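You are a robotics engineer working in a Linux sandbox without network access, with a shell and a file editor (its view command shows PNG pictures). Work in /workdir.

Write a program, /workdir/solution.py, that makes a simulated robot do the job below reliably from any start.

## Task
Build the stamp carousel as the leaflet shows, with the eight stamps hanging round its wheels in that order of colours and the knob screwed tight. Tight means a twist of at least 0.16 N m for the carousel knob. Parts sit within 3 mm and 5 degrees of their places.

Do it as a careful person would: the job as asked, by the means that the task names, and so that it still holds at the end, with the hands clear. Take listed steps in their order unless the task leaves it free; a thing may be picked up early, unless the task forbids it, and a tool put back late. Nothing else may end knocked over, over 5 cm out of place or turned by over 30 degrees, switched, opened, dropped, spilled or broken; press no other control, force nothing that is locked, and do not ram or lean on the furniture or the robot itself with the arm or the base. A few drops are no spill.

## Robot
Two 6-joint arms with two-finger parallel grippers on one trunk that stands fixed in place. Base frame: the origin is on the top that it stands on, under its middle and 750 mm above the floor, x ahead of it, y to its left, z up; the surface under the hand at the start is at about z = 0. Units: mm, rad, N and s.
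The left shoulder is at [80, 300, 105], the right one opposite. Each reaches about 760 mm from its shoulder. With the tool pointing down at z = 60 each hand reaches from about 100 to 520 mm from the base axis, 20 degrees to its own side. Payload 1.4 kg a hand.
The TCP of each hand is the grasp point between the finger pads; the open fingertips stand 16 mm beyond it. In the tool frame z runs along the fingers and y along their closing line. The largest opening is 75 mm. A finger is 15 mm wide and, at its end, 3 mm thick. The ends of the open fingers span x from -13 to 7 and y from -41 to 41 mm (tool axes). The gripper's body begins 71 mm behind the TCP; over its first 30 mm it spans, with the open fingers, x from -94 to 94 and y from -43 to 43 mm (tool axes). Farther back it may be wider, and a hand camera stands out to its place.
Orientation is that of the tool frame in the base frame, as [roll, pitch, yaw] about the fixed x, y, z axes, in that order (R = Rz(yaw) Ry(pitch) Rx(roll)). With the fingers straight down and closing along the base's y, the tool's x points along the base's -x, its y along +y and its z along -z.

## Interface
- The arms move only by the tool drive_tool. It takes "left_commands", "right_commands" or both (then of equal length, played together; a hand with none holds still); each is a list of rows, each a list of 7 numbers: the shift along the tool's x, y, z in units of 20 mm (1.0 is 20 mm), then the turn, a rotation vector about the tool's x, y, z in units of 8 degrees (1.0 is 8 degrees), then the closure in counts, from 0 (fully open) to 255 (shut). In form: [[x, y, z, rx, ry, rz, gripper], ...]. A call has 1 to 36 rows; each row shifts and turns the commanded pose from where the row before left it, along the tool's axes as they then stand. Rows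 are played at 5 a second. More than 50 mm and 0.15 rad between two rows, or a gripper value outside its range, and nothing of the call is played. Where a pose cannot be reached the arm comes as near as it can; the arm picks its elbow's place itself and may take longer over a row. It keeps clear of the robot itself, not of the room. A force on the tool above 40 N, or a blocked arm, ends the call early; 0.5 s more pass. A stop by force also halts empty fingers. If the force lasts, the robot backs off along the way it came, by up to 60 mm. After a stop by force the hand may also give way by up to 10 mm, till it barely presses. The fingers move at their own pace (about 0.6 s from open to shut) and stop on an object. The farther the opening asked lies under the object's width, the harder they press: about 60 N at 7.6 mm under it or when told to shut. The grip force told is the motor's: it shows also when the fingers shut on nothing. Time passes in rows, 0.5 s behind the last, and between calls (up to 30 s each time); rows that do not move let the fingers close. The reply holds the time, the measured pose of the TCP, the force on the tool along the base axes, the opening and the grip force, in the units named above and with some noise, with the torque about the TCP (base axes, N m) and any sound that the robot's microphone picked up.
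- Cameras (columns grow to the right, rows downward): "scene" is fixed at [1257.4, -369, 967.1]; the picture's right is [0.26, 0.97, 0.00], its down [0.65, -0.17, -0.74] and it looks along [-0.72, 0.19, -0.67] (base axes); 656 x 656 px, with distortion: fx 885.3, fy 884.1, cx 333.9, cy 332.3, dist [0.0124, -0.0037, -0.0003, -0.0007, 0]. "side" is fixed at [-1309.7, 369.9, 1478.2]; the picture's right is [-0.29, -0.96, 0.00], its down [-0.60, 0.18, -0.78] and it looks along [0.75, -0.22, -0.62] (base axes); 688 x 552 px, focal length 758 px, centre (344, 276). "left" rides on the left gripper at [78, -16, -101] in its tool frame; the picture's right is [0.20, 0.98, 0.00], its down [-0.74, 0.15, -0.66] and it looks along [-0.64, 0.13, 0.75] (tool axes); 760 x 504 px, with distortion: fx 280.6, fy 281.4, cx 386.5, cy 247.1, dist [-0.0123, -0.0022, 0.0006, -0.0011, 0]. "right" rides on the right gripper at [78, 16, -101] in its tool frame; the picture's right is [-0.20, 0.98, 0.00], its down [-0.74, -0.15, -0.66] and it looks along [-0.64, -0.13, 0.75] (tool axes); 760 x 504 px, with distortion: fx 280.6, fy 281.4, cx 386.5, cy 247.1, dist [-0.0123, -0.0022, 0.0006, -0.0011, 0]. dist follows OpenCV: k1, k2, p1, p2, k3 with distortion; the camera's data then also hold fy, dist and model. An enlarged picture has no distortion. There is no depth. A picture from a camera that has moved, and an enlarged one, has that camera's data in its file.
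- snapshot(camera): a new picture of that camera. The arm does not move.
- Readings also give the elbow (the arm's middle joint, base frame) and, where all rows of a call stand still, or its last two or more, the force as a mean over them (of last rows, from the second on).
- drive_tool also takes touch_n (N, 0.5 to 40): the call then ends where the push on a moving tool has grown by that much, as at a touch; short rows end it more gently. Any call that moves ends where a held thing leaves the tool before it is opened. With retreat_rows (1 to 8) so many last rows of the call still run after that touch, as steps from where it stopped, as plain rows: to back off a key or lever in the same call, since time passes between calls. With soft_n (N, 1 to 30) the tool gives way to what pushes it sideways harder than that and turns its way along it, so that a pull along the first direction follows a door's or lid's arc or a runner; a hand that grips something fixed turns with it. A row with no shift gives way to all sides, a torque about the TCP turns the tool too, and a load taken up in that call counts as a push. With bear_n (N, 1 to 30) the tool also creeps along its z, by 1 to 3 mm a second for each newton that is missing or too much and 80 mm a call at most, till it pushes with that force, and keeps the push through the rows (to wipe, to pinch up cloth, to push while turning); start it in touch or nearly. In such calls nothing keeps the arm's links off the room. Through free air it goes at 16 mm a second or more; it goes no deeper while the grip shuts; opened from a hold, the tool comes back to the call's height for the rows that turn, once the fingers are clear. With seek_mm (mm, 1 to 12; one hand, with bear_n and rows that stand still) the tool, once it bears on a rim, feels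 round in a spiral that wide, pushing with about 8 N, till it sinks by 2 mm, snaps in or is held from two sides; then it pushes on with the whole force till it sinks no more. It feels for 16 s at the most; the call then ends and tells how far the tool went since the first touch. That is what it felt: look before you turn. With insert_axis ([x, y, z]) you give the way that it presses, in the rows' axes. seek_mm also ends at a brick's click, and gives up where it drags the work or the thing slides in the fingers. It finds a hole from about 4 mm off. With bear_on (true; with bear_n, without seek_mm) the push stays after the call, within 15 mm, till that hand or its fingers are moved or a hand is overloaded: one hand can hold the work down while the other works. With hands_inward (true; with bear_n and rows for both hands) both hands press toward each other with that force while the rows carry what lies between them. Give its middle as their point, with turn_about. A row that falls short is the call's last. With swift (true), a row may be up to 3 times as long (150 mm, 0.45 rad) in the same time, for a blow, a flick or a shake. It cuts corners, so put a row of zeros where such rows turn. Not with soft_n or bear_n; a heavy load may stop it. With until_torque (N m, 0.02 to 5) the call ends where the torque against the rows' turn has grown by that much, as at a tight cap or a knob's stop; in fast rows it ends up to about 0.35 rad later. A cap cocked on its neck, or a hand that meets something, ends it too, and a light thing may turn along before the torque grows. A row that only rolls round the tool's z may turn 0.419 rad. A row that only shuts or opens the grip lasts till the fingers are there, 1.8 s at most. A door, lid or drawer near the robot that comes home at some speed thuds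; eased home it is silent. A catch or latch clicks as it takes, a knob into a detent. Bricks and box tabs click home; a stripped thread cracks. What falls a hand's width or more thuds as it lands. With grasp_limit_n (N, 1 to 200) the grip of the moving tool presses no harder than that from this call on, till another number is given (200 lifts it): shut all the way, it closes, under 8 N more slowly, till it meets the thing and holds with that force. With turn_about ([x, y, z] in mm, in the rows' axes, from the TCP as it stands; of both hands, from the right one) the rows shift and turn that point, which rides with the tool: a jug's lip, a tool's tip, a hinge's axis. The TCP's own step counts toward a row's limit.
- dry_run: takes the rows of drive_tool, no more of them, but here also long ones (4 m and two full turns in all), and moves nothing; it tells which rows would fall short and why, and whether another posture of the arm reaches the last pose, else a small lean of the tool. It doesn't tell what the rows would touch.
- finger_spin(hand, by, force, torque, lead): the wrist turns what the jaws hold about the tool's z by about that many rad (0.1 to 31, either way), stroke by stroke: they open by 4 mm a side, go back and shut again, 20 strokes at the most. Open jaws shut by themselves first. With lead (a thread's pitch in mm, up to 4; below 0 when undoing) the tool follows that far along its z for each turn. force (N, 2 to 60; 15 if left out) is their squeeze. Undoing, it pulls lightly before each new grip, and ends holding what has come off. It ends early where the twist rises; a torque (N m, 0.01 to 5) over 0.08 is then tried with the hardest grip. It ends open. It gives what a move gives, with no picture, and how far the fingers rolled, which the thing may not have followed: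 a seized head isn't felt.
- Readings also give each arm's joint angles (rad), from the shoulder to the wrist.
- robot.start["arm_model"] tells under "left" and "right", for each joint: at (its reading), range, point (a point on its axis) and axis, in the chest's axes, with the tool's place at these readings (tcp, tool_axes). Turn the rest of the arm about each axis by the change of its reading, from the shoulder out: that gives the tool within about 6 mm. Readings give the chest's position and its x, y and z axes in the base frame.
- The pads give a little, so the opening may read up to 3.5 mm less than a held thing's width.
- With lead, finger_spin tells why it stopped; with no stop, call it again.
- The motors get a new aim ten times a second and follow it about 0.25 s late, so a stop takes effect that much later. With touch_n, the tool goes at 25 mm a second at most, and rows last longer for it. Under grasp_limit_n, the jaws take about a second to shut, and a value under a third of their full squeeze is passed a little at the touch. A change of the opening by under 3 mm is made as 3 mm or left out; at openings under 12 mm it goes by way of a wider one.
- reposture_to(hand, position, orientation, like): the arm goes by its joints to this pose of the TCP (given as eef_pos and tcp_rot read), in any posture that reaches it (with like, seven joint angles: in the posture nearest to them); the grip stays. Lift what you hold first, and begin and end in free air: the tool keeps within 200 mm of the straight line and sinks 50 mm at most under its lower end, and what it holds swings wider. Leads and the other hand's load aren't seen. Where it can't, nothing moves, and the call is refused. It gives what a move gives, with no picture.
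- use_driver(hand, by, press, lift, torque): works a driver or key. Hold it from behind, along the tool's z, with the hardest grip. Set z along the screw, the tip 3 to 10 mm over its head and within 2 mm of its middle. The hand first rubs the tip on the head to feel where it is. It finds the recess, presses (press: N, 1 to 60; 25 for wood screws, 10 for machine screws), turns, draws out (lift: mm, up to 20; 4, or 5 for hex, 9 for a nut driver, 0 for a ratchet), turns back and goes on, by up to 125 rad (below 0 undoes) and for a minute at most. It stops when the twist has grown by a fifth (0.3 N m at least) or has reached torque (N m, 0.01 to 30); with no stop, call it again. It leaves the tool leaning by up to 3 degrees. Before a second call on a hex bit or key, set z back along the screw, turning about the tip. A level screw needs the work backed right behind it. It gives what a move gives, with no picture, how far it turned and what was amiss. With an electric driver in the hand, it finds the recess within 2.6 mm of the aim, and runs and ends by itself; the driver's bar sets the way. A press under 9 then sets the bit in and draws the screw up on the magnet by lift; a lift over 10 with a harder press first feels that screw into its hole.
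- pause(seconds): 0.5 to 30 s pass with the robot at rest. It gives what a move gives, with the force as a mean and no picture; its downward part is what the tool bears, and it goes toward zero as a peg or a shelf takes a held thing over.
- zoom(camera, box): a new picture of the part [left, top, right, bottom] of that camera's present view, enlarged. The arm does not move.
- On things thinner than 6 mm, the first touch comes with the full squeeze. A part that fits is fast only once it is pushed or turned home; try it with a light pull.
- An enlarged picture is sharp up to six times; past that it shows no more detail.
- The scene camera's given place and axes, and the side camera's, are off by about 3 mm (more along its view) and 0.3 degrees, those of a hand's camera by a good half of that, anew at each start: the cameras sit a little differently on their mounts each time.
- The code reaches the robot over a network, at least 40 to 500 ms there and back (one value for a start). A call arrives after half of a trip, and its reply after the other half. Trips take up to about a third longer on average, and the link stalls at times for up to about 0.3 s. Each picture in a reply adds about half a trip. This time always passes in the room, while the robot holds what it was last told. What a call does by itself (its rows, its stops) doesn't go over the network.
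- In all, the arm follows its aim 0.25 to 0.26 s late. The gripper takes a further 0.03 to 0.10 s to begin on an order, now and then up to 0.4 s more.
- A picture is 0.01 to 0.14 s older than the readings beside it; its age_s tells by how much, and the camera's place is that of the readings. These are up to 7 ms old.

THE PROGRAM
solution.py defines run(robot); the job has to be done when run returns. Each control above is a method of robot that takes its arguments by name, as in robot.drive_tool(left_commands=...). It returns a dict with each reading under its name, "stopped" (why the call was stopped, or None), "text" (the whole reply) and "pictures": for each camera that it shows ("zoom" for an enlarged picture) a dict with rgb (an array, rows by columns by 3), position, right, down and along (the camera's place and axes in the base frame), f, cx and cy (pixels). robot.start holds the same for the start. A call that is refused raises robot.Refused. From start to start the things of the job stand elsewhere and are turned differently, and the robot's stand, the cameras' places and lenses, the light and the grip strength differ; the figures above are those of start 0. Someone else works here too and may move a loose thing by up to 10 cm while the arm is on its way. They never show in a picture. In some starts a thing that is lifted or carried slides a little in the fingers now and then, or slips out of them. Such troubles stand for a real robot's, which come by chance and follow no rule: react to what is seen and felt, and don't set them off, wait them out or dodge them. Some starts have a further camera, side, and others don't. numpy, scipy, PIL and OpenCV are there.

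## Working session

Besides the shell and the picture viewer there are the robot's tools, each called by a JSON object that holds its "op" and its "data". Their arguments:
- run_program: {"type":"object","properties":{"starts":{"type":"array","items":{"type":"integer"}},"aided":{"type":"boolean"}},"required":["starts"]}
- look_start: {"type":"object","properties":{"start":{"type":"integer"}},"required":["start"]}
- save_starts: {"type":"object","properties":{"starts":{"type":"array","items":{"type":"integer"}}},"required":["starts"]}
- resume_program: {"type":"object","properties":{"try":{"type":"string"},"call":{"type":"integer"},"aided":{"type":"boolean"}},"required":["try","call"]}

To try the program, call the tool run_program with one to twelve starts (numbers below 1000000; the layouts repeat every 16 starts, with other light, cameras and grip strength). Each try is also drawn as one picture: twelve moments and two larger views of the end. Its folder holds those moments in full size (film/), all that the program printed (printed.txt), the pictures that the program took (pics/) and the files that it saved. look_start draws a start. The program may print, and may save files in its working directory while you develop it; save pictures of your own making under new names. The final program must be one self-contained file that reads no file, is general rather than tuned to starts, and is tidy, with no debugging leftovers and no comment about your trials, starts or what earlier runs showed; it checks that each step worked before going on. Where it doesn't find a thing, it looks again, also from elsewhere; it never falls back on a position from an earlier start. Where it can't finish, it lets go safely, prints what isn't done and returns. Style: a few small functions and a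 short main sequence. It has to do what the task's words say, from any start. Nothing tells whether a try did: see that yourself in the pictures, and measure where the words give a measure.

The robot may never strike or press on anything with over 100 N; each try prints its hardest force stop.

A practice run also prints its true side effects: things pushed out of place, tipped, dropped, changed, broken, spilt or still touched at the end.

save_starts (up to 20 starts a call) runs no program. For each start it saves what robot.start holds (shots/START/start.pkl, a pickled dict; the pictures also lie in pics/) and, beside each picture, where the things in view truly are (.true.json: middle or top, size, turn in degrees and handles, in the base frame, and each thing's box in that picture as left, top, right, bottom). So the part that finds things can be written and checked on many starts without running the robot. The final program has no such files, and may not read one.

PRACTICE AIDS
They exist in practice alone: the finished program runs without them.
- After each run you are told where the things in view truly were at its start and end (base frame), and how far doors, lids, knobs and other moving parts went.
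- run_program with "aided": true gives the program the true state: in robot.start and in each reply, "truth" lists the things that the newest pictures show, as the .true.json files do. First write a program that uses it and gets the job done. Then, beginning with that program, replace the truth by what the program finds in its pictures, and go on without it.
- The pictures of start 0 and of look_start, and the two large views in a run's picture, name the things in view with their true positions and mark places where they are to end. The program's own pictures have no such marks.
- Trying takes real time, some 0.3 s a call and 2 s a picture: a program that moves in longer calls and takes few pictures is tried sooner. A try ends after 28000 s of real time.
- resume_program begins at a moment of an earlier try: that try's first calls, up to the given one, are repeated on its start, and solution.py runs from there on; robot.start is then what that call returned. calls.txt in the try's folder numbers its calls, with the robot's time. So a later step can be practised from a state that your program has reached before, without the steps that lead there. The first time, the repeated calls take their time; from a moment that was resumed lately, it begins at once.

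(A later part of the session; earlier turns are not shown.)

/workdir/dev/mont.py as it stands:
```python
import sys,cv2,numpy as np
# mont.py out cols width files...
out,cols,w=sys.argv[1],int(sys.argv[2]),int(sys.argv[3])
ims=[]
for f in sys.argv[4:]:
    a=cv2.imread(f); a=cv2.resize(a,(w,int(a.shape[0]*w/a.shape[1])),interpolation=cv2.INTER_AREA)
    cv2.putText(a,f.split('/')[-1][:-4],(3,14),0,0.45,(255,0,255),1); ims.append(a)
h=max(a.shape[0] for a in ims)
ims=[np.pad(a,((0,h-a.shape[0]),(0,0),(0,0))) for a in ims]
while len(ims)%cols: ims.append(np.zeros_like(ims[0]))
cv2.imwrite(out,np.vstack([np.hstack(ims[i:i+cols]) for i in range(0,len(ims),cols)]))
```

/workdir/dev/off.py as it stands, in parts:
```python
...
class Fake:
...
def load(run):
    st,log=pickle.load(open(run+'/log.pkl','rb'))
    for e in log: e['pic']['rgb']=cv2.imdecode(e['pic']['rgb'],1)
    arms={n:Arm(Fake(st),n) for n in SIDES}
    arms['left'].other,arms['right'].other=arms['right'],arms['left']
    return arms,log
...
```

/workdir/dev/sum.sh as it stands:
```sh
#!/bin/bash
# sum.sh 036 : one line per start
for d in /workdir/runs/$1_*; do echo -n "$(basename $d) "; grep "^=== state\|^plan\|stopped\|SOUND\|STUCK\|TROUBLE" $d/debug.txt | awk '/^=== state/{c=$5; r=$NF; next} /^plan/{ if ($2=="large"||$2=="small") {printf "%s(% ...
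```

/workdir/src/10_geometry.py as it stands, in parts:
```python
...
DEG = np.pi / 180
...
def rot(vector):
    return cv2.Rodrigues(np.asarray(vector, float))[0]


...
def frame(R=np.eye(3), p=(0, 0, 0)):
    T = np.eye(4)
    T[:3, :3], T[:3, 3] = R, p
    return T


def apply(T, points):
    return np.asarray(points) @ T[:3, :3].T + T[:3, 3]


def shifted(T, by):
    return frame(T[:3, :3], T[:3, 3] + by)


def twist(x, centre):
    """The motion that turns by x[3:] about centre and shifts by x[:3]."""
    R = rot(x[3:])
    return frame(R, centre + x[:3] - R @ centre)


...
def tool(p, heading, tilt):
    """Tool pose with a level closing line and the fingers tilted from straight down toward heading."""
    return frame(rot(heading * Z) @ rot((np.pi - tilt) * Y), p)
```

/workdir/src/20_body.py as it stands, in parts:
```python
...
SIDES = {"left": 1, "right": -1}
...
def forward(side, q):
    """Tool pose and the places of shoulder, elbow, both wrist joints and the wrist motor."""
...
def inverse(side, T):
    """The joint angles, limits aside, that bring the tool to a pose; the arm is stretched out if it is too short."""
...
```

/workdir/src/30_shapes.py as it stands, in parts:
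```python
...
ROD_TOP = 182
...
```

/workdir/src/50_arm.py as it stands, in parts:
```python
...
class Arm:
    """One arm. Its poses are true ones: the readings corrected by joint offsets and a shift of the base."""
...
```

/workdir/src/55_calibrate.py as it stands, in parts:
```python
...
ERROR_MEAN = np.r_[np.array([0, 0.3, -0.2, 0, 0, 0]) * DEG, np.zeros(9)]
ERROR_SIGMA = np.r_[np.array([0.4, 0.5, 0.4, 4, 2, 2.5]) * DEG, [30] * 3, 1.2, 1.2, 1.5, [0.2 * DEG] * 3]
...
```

{"op": "run_program", "data": {"starts": [16,17,3,21,22,23,24,26,27,44,30,31], "aided": true}}

```text
start 16: the program ran to its end; ended at 2029 s after 1184 calls; force stops 0; side effects: none; picture: runs/036_start16/film.png
truly, at the start (base frame, mm): carousel foot middle [353.0, -38.0, 91.0], turned -147.0 degrees; spacer tube middle [177.0, -24.0, 36.0], turned -154.0 degrees; large stamp wheel middle [253.0, 201.0, 19.0], turned -135.0 degrees; urgent stamp middle [462.0, -249.0, 43.0], turned -43.0 degrees; shipped stamp middle [136.0, 45.0, 43.0], turned 147.0 degrees; checked stamp middle [466.0, -341.0, 43.0], turned -43.0 degrees; draft stamp middle [178.0, 85.0, 43.0], turned 43.0 degrees; void stamp middle [51.0, -68.0, 14.0], turned -56.0 degrees; spacer tube middle [636.0, -227.0, 36.0], turned 31.0 degrees; small stamp wheel middle [571.0, -123.0, 19.0], turned 132.0 degrees; filed stamp middle [141.0, -47.0, 43.0], turned -38.0 degrees; received stamp middle [418.0, -297.0, 43.0], turned -43.0 degrees; export stamp middle [510.0, -293.0, 43.0], turned -43.0 degrees; carousel knob middle [620.0, -268.0, 20.0], turned 60.0 degrees; tape roll middle [403.0, 382.0, 24.0], turned -135.0 degrees; right stamp board middle [541.0, -260.0, 12.0], turned -43.0 degrees
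truly, at the end (base frame, mm): carousel foot middle [355.0, -42.0, 91.0], turned -152.0 degrees; spacer tube middle [355.0, -42.0, 123.0], turned -90.0 degrees; large stamp wheel middle [355.0, -43.0, 84.0], turned 168.0 degrees; urgent stamp middle [407.0, -36.0, 65.0], turned -55.0 degrees; shipped stamp middle [366.0, 9.0, 65.0], turned 157.0 degrees; checked stamp middle [310.0, -16.0, 65.0], turned 4.0 degrees; draft stamp middle [316.0, -78.0, 65.0], turned 9.0 degrees; void stamp middle [377.0, -89.0, 65.0], turned 88.0 degrees; spacer tube middle [355.0, -42.0, 46.0], turned 60.0 degrees; small stamp wheel middle [355.0, -42.0, 161.0], turned 156.0 degrees; filed stamp middle [379.0, -74.0, 142.0], turned -20.0 degrees; received stamp middle [371.0, -7.0, 142.0], turned 10.0 degrees; export stamp middle [318.0, -46.0, 142.0], turned -16.0 degrees; carousel knob middle [355.0, -42.0, 185.0], turned 95.0 degrees; left stamp board middle [205.0, 99.0, 12.0], turned -45.0 degrees; tape roll middle [403.0, 382.0, 24.0], turned -135.0 degrees
The carousel is built and its knob is tight.

start 17: the simulator could not run this start; take another

start 3: the simulator could not run this start; take another

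start 21: the program did not end by itself; ended at 118 s after 64 calls; force stops 0; side effects: none; picture: runs/036_start21/film.png
truly, at the start (base frame, mm): carousel foot middle [376.0, -35.0, 91.0], turned -135.0 degrees; spacer tube middle [201.0, 75.0, 36.0], turned -89.0 degrees; large stamp wheel middle [238.0, 172.0, 19.0], turned -36.0 degrees; urgent stamp middle [432.0, -222.0, 43.0], turned -45.0 degrees; shipped stamp middle [187.0, -11.0, 43.0], turned -36.0 degrees; checked stamp middle [641.0, -203.0, 43.0], turned 127.0 degrees; draft stamp middle [225.0, 24.0, 43.0], turned 12.0 degrees; void stamp middle [151.0, 80.0, 43.0], turned 59.0 degrees; spacer tube middle [504.0, -334.0, 36.0], turned -45.0 degrees; small stamp wheel middle [540.0, -169.0, 19.0], turned -45.0 degrees; filed stamp middle [97.0, -83.0, 14.0], turned -31.0 degrees; received stamp middle [387.0, -268.0, 43.0], turned -45.0 degrees; export stamp middle [712.0, -249.0, 35.0], turned -50.0 degrees; carousel knob middle [572.0, -275.0, 20.0], turned -45.0 degrees; tape roll middle [403.0, 382.0, 24.0], turned -135.0 degrees; right stamp board middle [510.0, -235.0, 12.0], turned -45.0 degrees
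truly, at the end (base frame, mm): carousel foot middle [376.0, -35.0, 91.0], turned -135.0 degrees; spacer tube middle [201.0, 75.0, 36.0], turned -89.0 degrees; large stamp wheel middle [238.0, 172.0, 19.0], turned -36.0 degrees; urgent stamp middle [432.0, -222.0, 43.0], turned -45.0 degrees; shipped stamp middle [187.0, -11.0, 43.0], turned -36.0 degrees; checked stamp middle [641.0, -203.0, 43.0], turned 127.0 degrees; draft stamp middle [225.0, 24.0, 43.0], turned 12.0 degrees; void stamp middle [151.0, 80.0, 43.0], turned 59.0 degrees; spacer tube middle [504.0, -334.0, 36.0], turned -45.0 degrees; small stamp wheel middle [540.0, -169.0, 19.0], turned -45.0 degrees; filed stamp middle [97.0, -83.0, 14.0], turned -31.0 degrees; received stamp middle [387.0, -268.0, 43.0], turned -45.0 degrees; export stamp middle [712.0, -249.0, 35.0], turned -50.0 degrees; carousel knob middle [572.0, -275.0, 20.0], turned -45.0 degrees; left stamp board middle [198.0, 117.0, 12.0], turned -36.0 degrees; tape roll middle [403.0, 382.0, 24.0], turned -135.0 degrees

start 22: the program did not end by itself; ended at 115 s after 64 calls; force stops 0; side effects: none; picture: runs/036_start22/film.png
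truly, at the start (base frame, mm): carousel foot middle [351.0, -51.0, 91.0], turned -57.0 degrees; spacer tube middle [112.0, 69.0, 36.0], turned -108.0 degrees; large stamp wheel middle [235.0, 173.0, 19.0], turned -37.0 degrees; urgent stamp middle [440.0, -224.0, 43.0], turned -49.0 degrees; shipped stamp middle [89.0, 116.0, 43.0], turned -91.0 degrees; checked stamp middle [434.0, -316.0, 43.0], turned -49.0 degrees; draft stamp middle [173.0, 67.0, 43.0], turned -45.0 degrees; void stamp middle [154.0, -4.0, 43.0], turned 127.0 degrees; spacer tube middle [502.0, -342.0, 36.0], turned -49.0 degrees; small stamp wheel middle [615.0, -166.0, 19.0], turned -140.0 degrees; filed stamp middle [219.0, 21.0, 43.0], turned -45.0 degrees; received stamp middle [391.0, -266.0, 43.0], turned -49.0 degrees; export stamp middle [483.0, -273.0, 43.0], turned -49.0 degrees; carousel knob middle [666.0, -312.0, 12.0], turned -117.0 degrees; right stamp board middle [517.0, -244.0, 12.0], turned -49.0 degrees; tape roll middle [403.0, 382.0, 24.0], turned -135.0 degrees
truly, at the end (base frame, mm): carousel foot middle [351.0, -51.0, 91.0], turned -57.0 degrees; spacer tube middle [112.0, 69.0, 36.0], turned -108.0 degrees; large stamp wheel middle [235.0, 173.0, 19.0], turned -37.0 degrees; urgent stamp middle [440.0, -224.0, 43.0], turned -49.0 degrees; shipped stamp middle [89.0, 116.0, 43.0], turned -91.0 degrees; checked stamp middle [434.0, -316.0, 43.0], turned -49.0 degrees; draft stamp middle [173.0, 67.0, 43.0], turned -45.0 degrees; void stamp middle [154.0, -4.0, 43.0], turned 127.0 degrees; spacer tube middle [502.0, -342.0, 36.0], turned -49.0 degrees; small stamp wheel middle [615.0, -166.0, 19.0], turned -140.0 degrees; filed stamp middle [219.0, 21.0, 43.0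], turned -45.0 degrees; received stamp middle [391.0, -266.0, 43.0], turned -49.0 degrees; export stamp middle [483.0, -273.0, 43.0], turned -49.0 degrees; carousel knob middle [666.0, -312.0, 12.0], turned -117.0 degrees; left stamp board middle [205.0, 99.0, 12.0], turned -45.0 degrees; tape roll middle [403.0, 382.0, 24.0], turned -135.0 degrees

start 23: the simulator could not run this start; take another

start 24: the simulator could not run this start; take another

start 26: the simulator could not run this start; take another

start 27: the program crashed; ended at 204 s after 116 calls; force stops 0; side effects: none; picture: runs/036_start27/film.png
truly, at the start (base frame, mm): carousel foot middle [358.0, 186.0, 91.0], turned 86.0 degrees; spacer tube middle [221.0, 371.0, 36.0], turned 80.0 degrees; large stamp wheel middle [442.0, 406.0, 19.0], turned -81.0 degrees; urgent stamp middle [479.0, -262.0, 14.0], turned -15.0 degrees; shipped stamp middle [296.0, 472.0, 43.0], turned 150.0 degrees; checked stamp middle [255.0, -95.0, 43.0], turned -90.0 degrees; draft stamp middle [275.0, 329.0, 43.0], turned 0.0 degrees; void stamp middle [259.0, 373.0, 43.0], turned -88.0 degrees; spacer tube middle [290.0, -160.0, 36.0], turned -90.0 degrees; small stamp wheel middle [490.0, -19.0, 19.0], turned 175.0 degrees; filed stamp middle [327.0, 310.0, 43.0], turned -88.0 degrees; received stamp middle [255.0, -30.0, 43.0], turned -90.0 degrees; export stamp middle [320.0, -95.0, 43.0], turned -90.0 degrees; carousel knob middle [453.0, -154.0, 20.0], turned 89.0 degrees; left stamp board middle [369.0, 377.0, 12.0], turned -88.0 degrees; ballpoint pen middle [321.0, -270.0, 4.0], turned -172.0 degrees
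truly, at the end (base frame, mm): carousel foot middle [358.0, 186.0, 91.0], turned 86.0 degrees; spacer tube middle [221.0, 371.0, 36.0], turned 80.0 degrees; large stamp wheel middle [442.0, 406.0, 19.0], turned -81.0 degrees; urgent stamp middle [479.0, -262.0, 14.0], turned -15.0 degrees; shipped stamp middle [296.0, 472.0, 43.0], turned 150.0 degrees; checked stamp middle [255.0, -95.0, 43.0], turned -90.0 degrees; draft stamp middle [275.0, 329.0, 43.0], turned 0.0 degrees; void stamp middle [259.0, 373.0, 43.0], turned -88.0 degrees; spacer tube middle [359.0, 187.0, 46.0], turned -10.0 degrees; small stamp wheel middle [490.0, -19.0, 19.0], turned 174.0 degrees; filed stamp middle [327.0, 310.0, 43.0], turned -88.0 degrees; received stamp middle [255.0, -30.0, 43.0], turned -90.0 degrees; export stamp middle [320.0, -95.0, 43.0], turned -90.0 degrees; carousel knob middle [453.0, -154.0, 20.0], turned 89.0 degrees; left stamp board middle [369.0, 377.0, 12.0], turned -88.0 degrees; ballpoint pen middle [321.0, -270.0, 4.0], turned -172.0 degrees
truly, parts that move: file cover turns from 0 (shut) to 178 (open) degrees: -0 at the start, -0 to -0 on the way, -0 at the end
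Trouble: the left arm was stopped: the part slipped out of its fingers
Traceback (most recent call last):
  File "solution.py", line 1857, in run
    persist(cell)
    ~~~~~~~^^^^^^
  File "solution.py", line 1829, in persist
    recover(cell, failures[len(cell.built)] % 2 == 0)
    ~~~~~~~^^^^^^^^^^^^^^^^^^^^^^^^^^^^^^^^^^^^^^^^^^
  File "solution.py", line 1815, in recover
    doubtful = misplaced(cell, cell.arms[1], cell.built[1:])
  File "solution.py", line 1414, in misplaced
    seen = measure(cell, arm, parts[-1].middle(), 2.5, parts)
                              ~~~~~^^^^
IndexError: list index out of range

start 44: the simulator could not run this start; take another

start 30: the program ran to its end; ended at 2169 s after 1155 calls; force stops 0; side effects: none; picture: runs/036_start30/film.png
truly, at the start (base frame, mm): carousel foot middle [352.0, -30.0, 91.0], turned 152.0 degrees; spacer tube middle [207.0, 7.0, 36.0], turned 174.0 degrees; large stamp wheel middle [246.0, 160.0, 19.0], turned -41.0 degrees; urgent stamp middle [435.0, -221.0, 43.0], turned -47.0 degrees; shipped stamp middle [152.0, 5.0, 43.0], turned -40.0 degrees; checked stamp middle [432.0, -313.0, 43.0], turned -47.0 degrees; draft stamp middle [120.0, 44.0, 43.0], turned -168.0 degrees; void stamp middle [104.0, -102.0, 14.0], turned 128.0 degrees; spacer tube middle [714.0, -230.0, 28.0], turned 139.0 degrees; small stamp wheel middle [570.0, -138.0, 19.0], turned 138.0 degrees; filed stamp middle [66.0, -61.0, 14.0], turned 132.0 degrees; received stamp middle [388.0, -265.0, 43.0], turned -47.0 degrees; export stamp middle [480.0, -268.0, 43.0], turned -47.0 degrees; carousel knob middle [589.0, -265.0, 20.0], turned -60.0 degrees; tape roll middle [403.0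, 382.0, 24.0], turned -135.0 degrees; right stamp board middle [513.0, -237.0, 12.0], turned -47.0 degrees
truly, at the end (base frame, mm): carousel foot middle [352.0, -30.0, 91.0], turned 151.0 degrees; spacer tube middle [352.0, -31.0, 46.0], turned 51.0 degrees; large stamp wheel middle [352.0, -30.0, 84.0], turned -85.0 degrees; urgent stamp middle [299.0, -36.0, 65.0], turned -28.0 degrees; shipped stamp middle [340.0, -81.0, 65.0], turned -69.0 degrees; checked stamp middle [397.0, -57.0, 65.0], turned 3.0 degrees; draft stamp middle [392.0, 5.0, 65.0], turned -172.0 degrees; void stamp middle [331.0, 18.0, 65.0], turned 144.0 degrees; spacer tube middle [352.0, -30.0, 123.0], turned 158.0 degrees; small stamp wheel middle [351.0, -31.0, 161.0], turned 157.0 degrees; filed stamp middle [313.0, -35.0, 142.0], turned 153.0 degrees; received stamp middle [374.0, -61.0, 142.0], turned -67.0 degrees; export stamp middle [367.0, 5.0, 142.0], turned 23.0 degrees; carousel knob middle [352.0, -30.0, 185.0], turned -7.0 degrees; left stamp board middle [201.0, 108.0, 12.0], turned -41.0 degrees; tape roll middle [403.0, 382.0, 24.0], turned -135.0 degrees
The carousel is built and its knob is tight.

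start 31: the program did not end by itself; ended at 132 s after 64 calls; force stops 0; side effects: none; picture: runs/036_start31/film.png
truly, at the start (base frame, mm): carousel foot middle [336.0, -58.0, 91.0], turned -39.0 degrees; spacer tube middle [106.0, 92.0, 36.0], turned -45.0 degrees; large stamp wheel middle [253.0, 147.0, 19.0], turned -45.0 degrees; urgent stamp middle [444.0, -214.0, 43.0], turned -41.0 degrees; shipped stamp middle [159.0, 80.0, 43.0], turned 73.0 degrees; checked stamp middle [451.0, -306.0, 43.0], turned -41.0 degrees; draft stamp middle [216.0, 23.0, 43.0], turned -7.0 degrees; void stamp middle [117.0, 42.0, 43.0], turned -168.0 degrees; spacer tube middle [651.0, -290.0, 28.0], turned 77.0 degrees; small stamp wheel middle [606.0, -148.0, 19.0], turned 39.0 degrees; filed stamp middle [27.0, 157.0, 14.0], turned 55.0 degrees; received stamp middle [401.0, -263.0, 43.0], turned -41.0 degrees; export stamp middle [493.0, -257.0, 43.0], turned -41.0 degrees; carousel knob middle [587.0, -259.0, 20.0], turned -41.0 degrees; tape roll middle [403.0, 382.0, 24.0], turned -135.0 degrees; right stamp board middle [523.0, -223.0, 12.0], turned -41.0 degrees
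truly, at the end (base frame, mm): carousel foot middle [336.0, -58.0, 91.0], turned -39.0 degrees; spacer tube middle [106.0, 92.0, 36.0], turned -45.0 degrees; large stamp wheel middle [253.0, 147.0, 19.0], turned -45.0 degrees; urgent stamp middle [444.0, -214.0, 43.0], turned -41.0 degrees; shipped stamp middle [159.0, 80.0, 43.0], turned 73.0 degrees; checked stamp middle [451.0, -306.0, 43.0], turned -41.0 degrees; draft stamp middle [216.0, 23.0, 43.0], turned -7.0 degrees; void stamp middle [117.0, 42.0, 43.0], turned -168.0 degrees; spacer tube middle [651.0, -290.0, 28.0], turned 77.0 degrees; small stamp wheel middle [606.0, -148.0, 19.0], turned 39.0 degrees; filed stamp middle [27.0, 157.0, 14.0], turned 55.0 degrees; received stamp middle [401.0, -263.0, 43.0], turned -41.0 degrees; export stamp middle [493.0, -257.0, 43.0], turned -41.0 degrees; carousel knob middle [587.0, -259.0, 20.0], turned -41.0 degrees; left stamp board middle [205.0, 99.0, 12.0], turned -45.0 degrees; tape roll middle [403.0, 382.0, 24.0], turned -135.0 degrees
```

```bash
cd /workdir; dmesg 2>/dev/null | grep -i "oom\|killed" | tail -8 | cut -c1-200; free -m; ls runs | grep 036; dev/sum.sh 036; tail -3 runs/036_start21/debug.txt; cat runs/036_start21/printed.txt
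```

```text
               total        used        free      shared  buff/cache   available
Mem:            3984         355        3510          13         346        3629
Swap:              0           0           0
036_start16
036_start17
036_start21
036_start22
036_start23
036_start24
036_start26
036_start27
036_start3
036_start30
036_start31
036_start44
036_start16 tube(r) [SOUND 108 heard: thud] large(r) yellow(r) blue(l) green(r) red(r) black*(l) tube(l) small(r) orange(l) white(r) purple(r) knob(r) calls 761 real 2865
036_start17 calls  real 
036_start21 calls  real 
036_start22 calls  real 
036_start23 calls  real 
036_start24 calls  real 
036_start26 tube(l) large(l) green(l) red(r) yellow(l) black(l) blue*(l) [stopped left [ 0.16  0.16  1.25 -1.24  0.3   0.13] ['time: 587.9', "left hand out of reach, approached as far ] [stopped left [ 0.45  0.33  2.01 -2.27  0.19  0.39] ['time: 589.0', "left hand out of reach, approached as far ] [stopped left [ 0.53  0.45  3.08 -3.58  0.17  0.47] ['time: 590.0', "left hand out of reach, approached as far ] [stopped left [ 0.51  0.39  2.83 -3.26  0.18  0.45] ['time: 591.0', "left hand out of reach, approached as far ] [stopped left [ 0.51  0.35  2.83 -3.28  0.18  0.45] ['time: 592.0', "left hand out of reach, approached as far ] [stopped left [ 0.51  0.35  2.83 -3.28  0.18  0.45] ['time: 593.1', "left hand out of reach, approached as far ] [stopped left [ 0.51  0.33  2.82 -3.26  0.18  0.45] ['time: 594.2', "left hand out of reach, approached as far ] [stopped left [ 0.51  0.36  2.8  -3.26  0.18  0.45] ['time: 595.3', "left hand out of reach, approached as far ] [stopped left [ 0.36  0.01  2.98 -3.37  0.21  0.44] ['time: 597.2', "left hand out of reach, approached as far ] [stopped left [ 0.41  0.09  2.89 -3.37  0.2   0.48]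 ['time: 598.2', "left hand out of reach, approached as far ] [stopped left [ 0.41  0.09  2.9  -3.37  0.2   0.48] ['time: 599.4', "left hand out of reach, approached as far ] [stopped left [ 0.4   0.1   2.86 -3.34  0.2   0.48] ['time: 600.5', "left hand out of reach, approached as far ] [stopped left [ 0.4   0.1   2.87 -3.35  0.2   0.48] ['time: 601.5', "left hand out of reach, approached as far ] [stopped left [ 0.4   0.1   2.87 -3.35  0.2   0.48] ['time: 602.6', "left hand out of reach, approached as far ] [TROUBLE the fingers did not shut on the part 391] calls 391 real 1615
036_start27 tube(l) [STUCK on the rod] [stopped left [-0.01  0.6  -0.21 -0.24  0.    0.01] ['time: 188.5', "left joints allow a turn about the tool's ] [TROUBLE the left arm was stopped: the part slipped out of its fingers 106] calls 106 real 976
036_start3 calls  real 
036_start30 tube(r) [SOUND 103 heard: thud] large(r) yellow(l) blue(r) red(r) green(r) black*(l) tube(r) small(r) purple(r) white(r) orange*(l) knob(r) calls 751 real 2968
036_start31 calls  real 
036_start44 tube(r) large(l) red(r) blue(r) black(r) yellow(l) green*(r) [TROUBLE a part is not where it was 411] [SOUND 448 heard: thud] [stopped left [ -4.05  12.83   2.07 -17.12   3.92   2.55] ['time: 805.8', "left joints allow a turn about the t] [TROUBLE the left arm was stopped: the part slipped out of its fingers 448] calls 448 real 1888
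route right 1 67.53
calibrated [376.46 -34.02] [0.73 1.56 0.75 0.85 0.34 1.33 1.17 1.03 1.09 1.08 1.13 0.67 0.32] [-0.01  0.82 -0.05  1.63 -0.11  2.63] [-0.07  0.24 -0.36 -1.12 -0.6  -3.2 ]
candidates 22.0 (0, np.float64(11.0)) [0.9  0.27 0.17 0.18 0.08 0.21]
```

```bash
cd /workdir; sed -n '/^plan blue/,$p' runs/036_start26/debug.txt | grep -v truth | cut -c1-420 | awk '!/^stopped/ || n++<2' | head -20; echo; sed -n '/^plan tube/,$p' runs/036_start27/debug.txt | grep -v "crept\|^measure" | cut -c1-300 | tail -16; echo;  sed -n '/^plan green/,$p' runs/036_start44/debug.txt | grep -v "truth" | cut -c1-200 | head -50; ls runs/036_start44/dbg | tail -14 | tr '\n' ' '; tail -3 runs/036_start44/calls.txt; ls runs/036_start44
```

```text
plan blue 62.59 left (9, 30, (0, 0, 8)) -120.0
route left 1 61.64
spot left [0.82 0.42] [-4.79  0.56  1.05] in hand [ 27.77  -1.27 103.76] [0.]
  crept 2 2 [-0.88 -0.15 -0.15]
spot left [0.81] [ 0.65 -0.26 -0.59] in hand [22.35 -1.   53.53] [0.]
stopped left [ 0.16  0.16  1.25 -1.24  0.3   0.13] ['time: 587.9', "left hand out of reach, approached as far as the arm can: row 1 (row 1: the arm would meet the robot's body; short by 4.0 mm and 0.0 rad)", "left joints allow a turn about the tool's z of: [1.92, -2.269]"]
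stopped left [ 0.45  0.33  2.01 -2.27  0.19  0.39] ['time: 589.0', "left hand out of reach, approached as far as the arm can: row 1 (row 1: the arm would meet the robot's body; short by 12.0 mm and 0.017 rad)", "left joints allow a turn about the tool's z of: [1.92, -2.269]"]
  crept 5 10 [ -6.95   0.7  -15.18]
spot left [0.78] [ 0.19 -0.19 -0.11] in hand [22.08 -0.47 37.66] [0.]
  crept 1 6 [ -6.61   0.45 -15.05]
gripped left 18.7 30 16.0 off [ 0.65 -0.69 20.04]
TROUBLE the fingers did not shut on the part 391
=== state trouble0 call 391 time 608.7 446.0 real 1615
route left 1 59.28
route right 1 88.6
carousel [-4 -4  0] 1.13
measure left [0.81 0.83 0.   0.  ] [-0.11] [ 4.5  2.7 -3.   0.1  0.4 -0. ] [ 2.4  0.7 -3.2 -0.6  0.3 -0.4]
route left 1 88.49
route right 1 88.6
measure right [0.82 0.8  0.   0.  ] [-0.32] [ 1.8  0.1 -5.2 -0.4  0.7 -0. ] [-1.1  0.9  2.4  0.6 -0.2  0.6]

   truth carousel[358, 186, 91]t0y86 spacer[357, 186, 213]t1y-60
over the rod [-1.84 -0.76  3.68] [ 0.81 -0.09]
   truth carousel[358, 186, 91]t0y86 spacer[358, 187, 214]t1y-60
over the rod [-0.25  0.83  4.03] [ 0.4  -0.01]
   truth carousel[358, 186, 91]t0y86 spacer[357, 187, 202]t1y-60
over the rod [-1.25  0.87 -7.68] [ 0.42 -0.11]
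STUCK on the rod
stopped left [-0.01  0.6  -0.21 -0.24  0.    0.01] ['time: 188.5', "left joints allow a turn about the tool's z of: [2.094, -2.094]"]
TROUBLE the left arm was stopped: the part slipped out of its fingers 106
=== state trouble0 call 106 time 191.7 159.1 real 976
route left 1 80.05
route right 1 85.98
carousel [-4  0  0] 1.54
   truth carousel[358, 186, 91]t0y86 spacer[359, 187, 46]t0y-10
route left 1 83.28
route right 1 85.98

plan green 43.12 right (28, 9, (0, 0, 11)) 100.0
route right 1 73.26
spot right [0.91 0.42] [ 5.76  0.15 -3.72] in hand [-5.4   5.55 97.04] [1.]
  crept 2 2 [0.14 0.44 0.07]
spot right [0.85] [-0.01  0.62 -0.53] in hand [-5.48 -0.45 44.04] [0.99]
  crept 5 9 [-0.1   0.17 -0.59]
spot right [0.83] [0.16 0.41 0.34] in hand [-6.16 -0.84 12.19] [0.95]
gripped right 7.8 9 35.3 off [ 0.86 -0.38  0.41]
load right 0.75 [-0.82  0.62  0.79] [-0.15 -0.17  0.13]
route right 1 54.39
route right 1 69.21
load right 0.78 [-0.05 -0.    0.06] [ 0.   -0.01  0.01]
route left 1 75.91
spot left [0.75] [15.23 16.99 -4.67] in hand [23.73 23.6  96.65] [0.29]
  crept 2 2 [-0.42  0.73  0.11]
spot left [0.2] [ 2.68  0.37 -8.51] in hand [25.15  5.33 60.69] [0.44 0.64]
TROUBLE a part is not where it was 411
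=== state trouble0 call 411 time 736.7 724.1 real 1776
route right 1 51.24
route left 1 75.54
carousel [0 0 0] 0.71
measure left [0.49 0.79 0.   0.  ] [-3.79] [  4.2  11.2 -10.2   1.4  -0.5  -0. ] [ -1.6 -11.6   9.5  -1.    0.8   0.3]
route left 1 91.23
route right 1 85.71
load right 0.78 [ 0.09  0.28 -0.29] [-0.1  -0.31 -0.63]
route right 1 85.77
route right 1 67.88
load right 0.76 [-0.02 -0.02  0.1 ] [ 0.    0.14 -0.04]
route left 1 72.7
spot left [0.76] [ 0.55  6.53 -8.17] in hand [ 27.98   1.58 101.99] [0.06]
  crept 2 2 [-1.72  1.29  2.03]
spot left [0.79] [-1.88 -1.28  0.23] in hand [16.59 -1.12 54.85] [0.25]
  crept 5 5 [0.59 0.22 0.55]
spot left [0.73] [-0.76 -0.8   1.69] in hand [16.64  1.57 24.19] [0.14]
  crept 1 5 [ 0.41 -0.02  0.11]
gripped left 23.0 24 23.7 off [-0.25  0.16  0.18]
route right 1 47.02
load left 0.76 [ 0.92 -0.15  1.03] [ 0.14  0.32 -0.41]
route left 3 38.73
SOUND 448 heard: thud
stopped left [ -4.05  12.83   2.07 -17.12   3.92   2.55] ['time: 805.8', "left joints allow a turn about the tool's z of: [1.396, -2.793]", 'heard: thud', 'stopped in row 23 (left hand): the held thin
TROUBLE the left arm was stopped: the part slipped out of its fingers 448
=== state trouble1 call 448 time 805.8 798.0 real 1888
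route left 1 91.07
route right 1 85.77
carousel [  0 -12   0] 0.74
measure left [0.74 0.81 0.   0.  ] [-0.16] [ -0.4  10.7 -11.    2.2  -0.4   0. ] [ -0.6 -10.7   8.1  -2.    1.    0.4]
route left 1 91.23
route right 1 85.77
measure right [0.8  0.76 0.   0.  ] [0.33] [ -0.8 -10.7  -3.1   0.3   0.6  -0. ] [ 1.3 11.8 -5.7  2.1 -1.  -0.2]
102_spot.jpg 103_spot.jpg 104_measure.jpg 105_measure.jpg 106_load.jpg 107_load.jpg 108_spot.jpg 109_spot.jpg 110_spot.jpg 111_load.jpg 112_measure.jpg 113_measure.jpg 114_measure.jpg 115_measure.jpg dbg
debug.txt
pics
printed.txt
solution.py
state_01.pkl
state_02.pkl
state_03.pkl
state_04.pkl
state_05.pkl
state_06.pkl
state_07.pkl
state_trouble0.pkl
state_trouble1.pkltail: cannot open 'runs/036_start44/calls.txt' for reading: No such file or directory
```

```bash
cd /workdir; sed -n 101,107p runs/036_start27/calls.txt | tr '\n' ';'; grep "calibrated\|first sight" runs/036_start44/debug.txt | tail -4 | cut -c1-220; grep "^stopped" runs/036_start44/debug.txt | cut -c150-600; grep "^measure" runs/036_start44/debug.txt | awk -F'[][]' '{n=NF; print $1, $(n-3), "|", $(n-1)}' | awk 'NR%4==1' | cut -c1-120 | head -9; python3 dev/mont.py /tmp/m.jpg 3 520 runs/036_start44/dbg/{102,103,104,109,111,115}*
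```

```text
101 183.7 s zoom;102 185.6 s drive_tool;103 187.2 s drive_tool;104 188.5 s drive_tool;105 189.5 s drive_tool;106 191.7 s drive_tool;107 193.1 s drive_tool;calibrated [335.16   9.36] [1.4  0.61 0.49 0.88 1.15 1.29 1.14] [ 0.03  0.44 -0.4  -6.49 -1.06 -0.54] [-0.04  0.57 -0.34  2.25 -0.71 -1.18]
calibrated [335.83   7.32] [1.37 0.63 0.53 0.87 1.16 2.04 1.22 1.17] [ 0.05  0.47 -0.38 -6.55 -1.05 -0.5 ] [-0.    0.52 -0.44  2.66 -0.77 -0.65]
calibrated [335.84   7.55] [1.38 0.63 0.52 0.87 1.16 2.22 1.13 0.96 1.02] [ 0.05  0.46 -0.38 -6.54 -1.05 -0.5 ] [-0.    0.65 -0.42  2.55 -0.75 -0.74]
calibrated [335.7    8.05] [1.62 0.55 0.3  1.37 0.94 2.29 1.05 1.2  1.4  0.98 1.37 0.88 0.82] [-0.01  0.35 -0.06 -6.63 -1.26 -0.57] [-0.05  0.71 -0.31  2.58 -0.87 -0.05]
hud', 'stopped in row 23 (left hand): the held thing left the tool; the commanded pose is now the measured one']
measure right   0.2 -0.5 -0.1 -0.5 -0.   0.  |   3.    6.9 -10.    2.   -0.9  -0. 
measure right   1.5  0.1 -3.   0.  -0.1 -0.  |  2.  12.7 -7.5  1.8 -0.6 -0. 
measure left   0.1  0.5 -0.3  0.1 -0.2  0.  |  1.9 -3.4 -4.3  0.4  1.   0.5
measure right   1.9 -2.  -0.3  0.1  0.  -0.  |   3.3  12.3 -13.2   1.6  -0.9  -0.1
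measure right   2.3 -2.3 -0.1  0.6  0.2  0.  |   2.3  11.3 -12.5   1.5  -0.4  -0.4
measure right  -0.9 -1.2  0.3 -0.3 -0.4 -0.  | 0. 0. 0. 0. 0. 0.
measure left   1.7  1.7 -0.9 -0.2  0.   0.  |  1.5 -1.3 -3.5  0.7  1.   0.4
```

View /tmp/m.jpg

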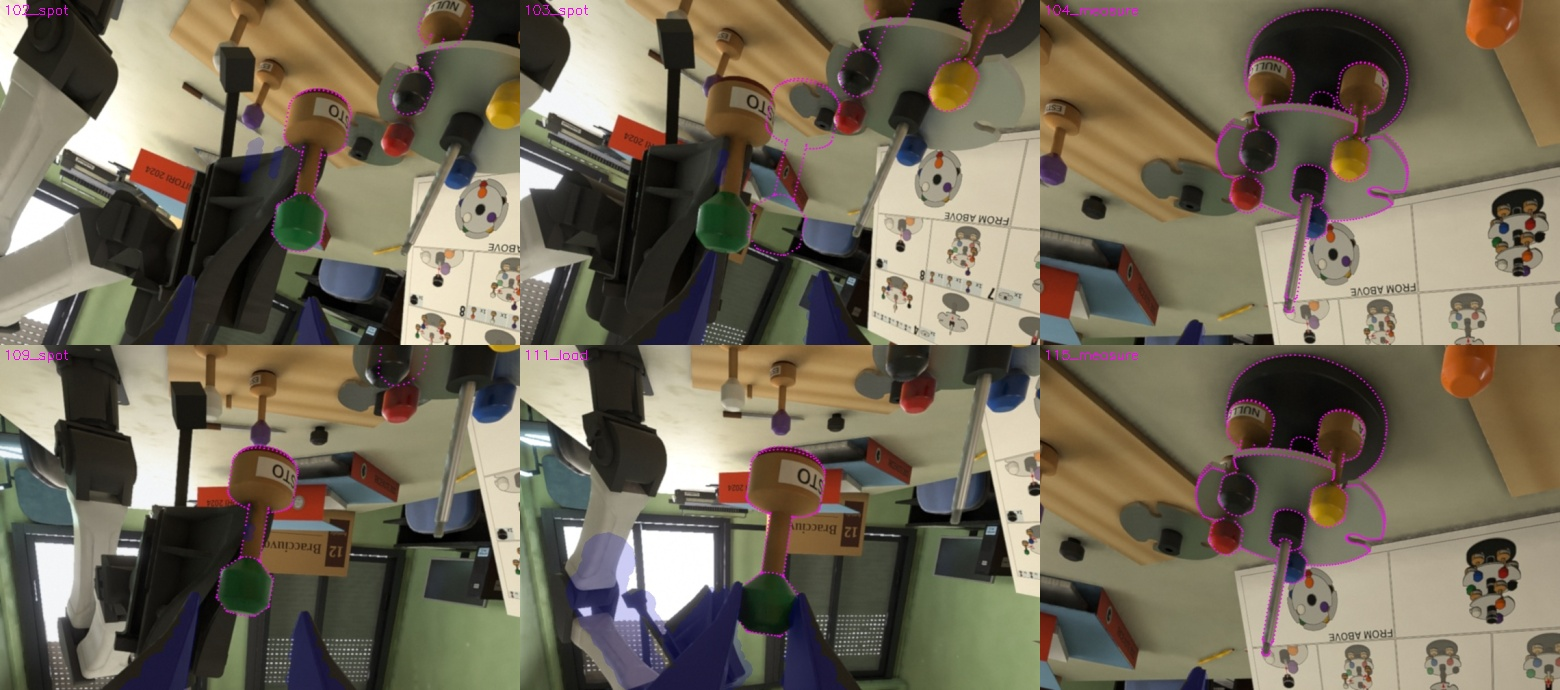

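```bash
cd /workdir/dev; python3 - <<'EOF'
from off import *
for s in (0,3,7,12,5):
    st=pickle.load(open(f'../shots/{s}/start.pkl','rb'))
    for n,side in SIDES.items():
        j=np.array(st[n+'_joint angles']); r,p,y=st[n+'_tcp_rot']
        q=inverse(side,frame(rot(y*Z)@rot(p*Y)@rot(r*X),st[n+'_eef_pos']))
        print(s,n,(j/DEG).round(1),(q/DEG).round(1), st[n+'_elbow'], forward(side,q)[1][1].round(1))
print(st['arm_model']['left'])
EOF
ls ../runs/011_start0 ../runs | head -70 | tr '\n' ' '; ls /workdir/dev
```

```text
0 left [ 0.6  4.6  0.  95.8 81.4 89.6  0.6] [-0.6  4.7 95.8 81.5  0.4 -0.5] [101.0, 300.0, 367.9] [101.4 299.6 368.1]
0 right [ 0.5 26.4  0.  73.8 81.9 89.5  0.6] [ 0.6 26.4 73.7 81.9 -0.4  0.6] [197.2, -299.2, 342.1] [ 197.5 -298.5  341.4]
3 left [  0.6   4.3   0.  101.   75.3  89.6   0.7] [ -0.6   4.3 101.   75.3   0.4  -0.7] [99.7, 300.1, 368.0] [100.  299.6 368.2]
3 right [ 0.5 25.9  0.  72.8 83.  89.4 -0.5] [ 0.5 26.  72.7 83.  -0.6 -0.5] [195.9, -299.1, 341.8] [ 195.8 -298.8  342.3]
7 left [ 0.5 25.3  0.  75.9 79.5 89.5  0.5] [-0.5 25.3 76.  79.4  0.5 -0.5] [192.9, 299.0, 344.1] [192.7 298.8 343.7]
7 right [ 0.4 25.9  0.  73.6 81.8 89.6  0.6] [ 0.4 26.  73.5 82.  -0.5  0.6] [195.1, -299.1, 342.0] [ 195.8 -299.   342.3]
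12 left [ 0.5 25.3  0.  74.8 80.5 89.7  0.6] [-0.4 25.3 74.9 80.4  0.3 -0.7] [192.8, 299.1, 343.9] [192.9 299.  343.6]
12 right [ 0.6 26.2  0.  73.8 81.6 89.6  0.6] [ 0.6 26.2 73.9 81.6 -0.4  0.6] [197.1, -298.9, 341.9] [ 196.7 -298.6  341.8]
5 left [  0.5   4.3   0.  100.5  75.9  89.6   0.7] [ -0.6   4.3 100.5  75.9   0.4  -0.6] [99.9, 299.9, 368.1] [ 99.9 299.6 368.2]
5 right [ 0.5 26.4  0.  73.7 82.  89.7  0.8] [ 0.5 26.3 73.7 82.  -0.4  0.8] [196.8, -299.1, 342.0] [ 197.1 -298.8  341.6]
{'at': [0.00942, 0.0754, 0.0, 1.7544, 1.32383, 1.56347, 0.01169], 'range': [[-2.58309, 3.01942], [-1.53589, 2.05949], [0.0, 0.0], [0.03491, 3.05433], [-1.53589, 1.53589], [0.03491, 3.10669], [-2.05949, 2.05949]], 'point': [[60.0, 300.0, -40.9], [80.0, 299.8, 0.0], [80.0, 299.8, 0.0], [99.9, 299.6, 263.3], [352.1, 297.2, 258.5], [390.7, 296.9, 184.1], [350.8, 297.0, 149.3]], 'axis': [[0.0, 0.0, -1.0], [0.0095, 1.0, 0.0], [0.0, 0.0, 0.0], [0.0095, 1.0, 0.0], [0.0095, 1.0, 0.0], [0.9999, -0.0095, -0.012], [0.0121, 0.0072, 0.9999]], 'slides': [False, False, False, False, False, False, False], 'tcp': [305.2, 296.0, 18.8], 'tool_axes': [[-0.9999, -0.0022, 0.0121], [-0.0023, 1.0, -0.0071], [-0.0121, -0.0072, -0.9999]]}
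../runs: 002_start12 003_start1 004_start1 005_start5 006_start12 006_start28 007_start12 007_start7 008_start12 009_start4 010_start0 011_start0 012_start1065 012_start1178 012_start1291 012_start1404 012_start161 012_start1630 012_start1743 012_start274 012_start500 012_start726 012_start839 012_start952 013_start3 014_start3 015_start3 016_start3 017_start3 018_start3 019_start3 019_start4 019_start9 020_start3 020_start4 020_start9 021_start3 021_start4 022_start4 023_start4 024_start4 025_start4 026_start4 027_start4 028_start4 029_start4 030_start4 031_start4 032_start4 033_start4 034_start4 035_start0 035_start2 035_start6 035_start7 036_start16 036_start17 036_start21 036_start22 036_start23 036_start24 036_start26 036_start27 036_start3 036_start30 036_start31 036_start44  ../runs/011_start0: __pycache__
base.py
c1.py
c2.py
c3.py
cams.pkl
collect.py
dbg
e1.py
e2.py
ed.py
f1.py
feet.pkl
feet2.pkl
g1.py
g2.py
k0.py
k1.py
k2.py
k3.py
k4.py
k5.py
k6.py
k7.py
k8.py
k9.py
kin.py
m1.py
main1.py
mont.py
off.py
p1.py
p10.py
p11.py
p2.py
p3.py
p4.py
p5.py
p6.py
p7.py
p8.py
p9.py
r_knob.py
sum.sh
sv.py
t1.py
t10.py
t11.py
t12.py
t13.py
t14.py
t15.py
t2.py
t3.py
t4.py
t5.py
t6.py
t7.py
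t8.py
t9.py
v0.py
vis.py
```

```bash
cd /workdir/dev; cat > t1.py <<'EOF'
from off import *
obs=pickle.load(open('feet2.pkl','rb'))
def pose(side,q,e,model):
    if model=='A': return shifted(forward(side,q+e[:6])[0],e[6:9])
    return forward(side,inverse(side,shifted(forward(side,q)[0],e[6:9]))+e[:6])[0]
for run,ob in obs.items():
    st,_=pickle.load(open(run+'/log.pkl','rb')); arms={n:Arm(Fake(st),n) for n in SIDES}
    out=run[-9:]
    for n,side in SIDES.items():
        S=[(qs[n=='right'],p) for m,qs,p,s in ob if s>.7 and m==n]
        for model in 'AB':
            def mis(x):
                e=x[2:]*ERROR_SIGMA+ERROR_MEAN; mount=arms[n].told_mount@twist(e[9:],np.zeros(3)); usual=tool([300,300*side,130],0,0)
                g=(pose(side,inverse(side,usual),e,model)-usual)[:3,3]/4
                return np.r_[np.ravel([apply(pose(side,q,e,model)@mount,ends)-[[*x[:2],0],[*x[:2],ROD_TOP]] for q,ends in S])/1.5,x[2:],g]
            r=least_squares(mis,np.r_[300,np.zeros(16)]); e=r.x[2:]*ERROR_SIGMA+ERROR_MEAN
            out+=f" {model}:{2*r.cost:.0f}"
        out+=f" n{len(S)} p{e[3]/DEG:.1f} s{e[4]/DEG:.1f} |"
    print(out,flush=True)
EOF
timeout 550 python3 t1.py
```

```text
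11_start0 A:20 B:18 n7 p-3.2 s-1.1 | A:22 B:22 n7 p-0.2 s-1.9 |
start1178 A:10 B:10 n6 p-0.4 s-1.3 | A:30 B:30 n5 p0.6 s0.6 |
start1404 A:27 B:28 n6 p-6.2 s-1.6 | A:42 B:44 n6 p2.6 s-0.8 |
_start161 A:37 B:37 n6 p-0.9 s0.9 | A:10 B:10 n6 p0.1 s1.1 |
start1630 A:12 B:11 n6 p0.4 s1.2 | A:16 B:17 n6 p-3.0 s0.4 |
start1743 A:32 B:32 n6 p-1.0 s-0.7 | A:16 B:15 n6 p-0.9 s-1.2 |
_start274 A:53 B:53 n6 p1.4 s-0.5 | A:49 B:48 n6 p1.1 s0.8 |
_start726 A:53 B:54 n6 p-2.9 s-0.1 | A:10 B:10 n6 p1.9 s0.4 |
_start839 A:34 B:35 n6 p2.8 s2.4 | A:18 B:17 n6 p0.4 s1.0 |
_start952 A:37 B:37 n5 p1.1 s-0.4 | A:26 B:26 n6 p-2.8 s-0.6 |
```

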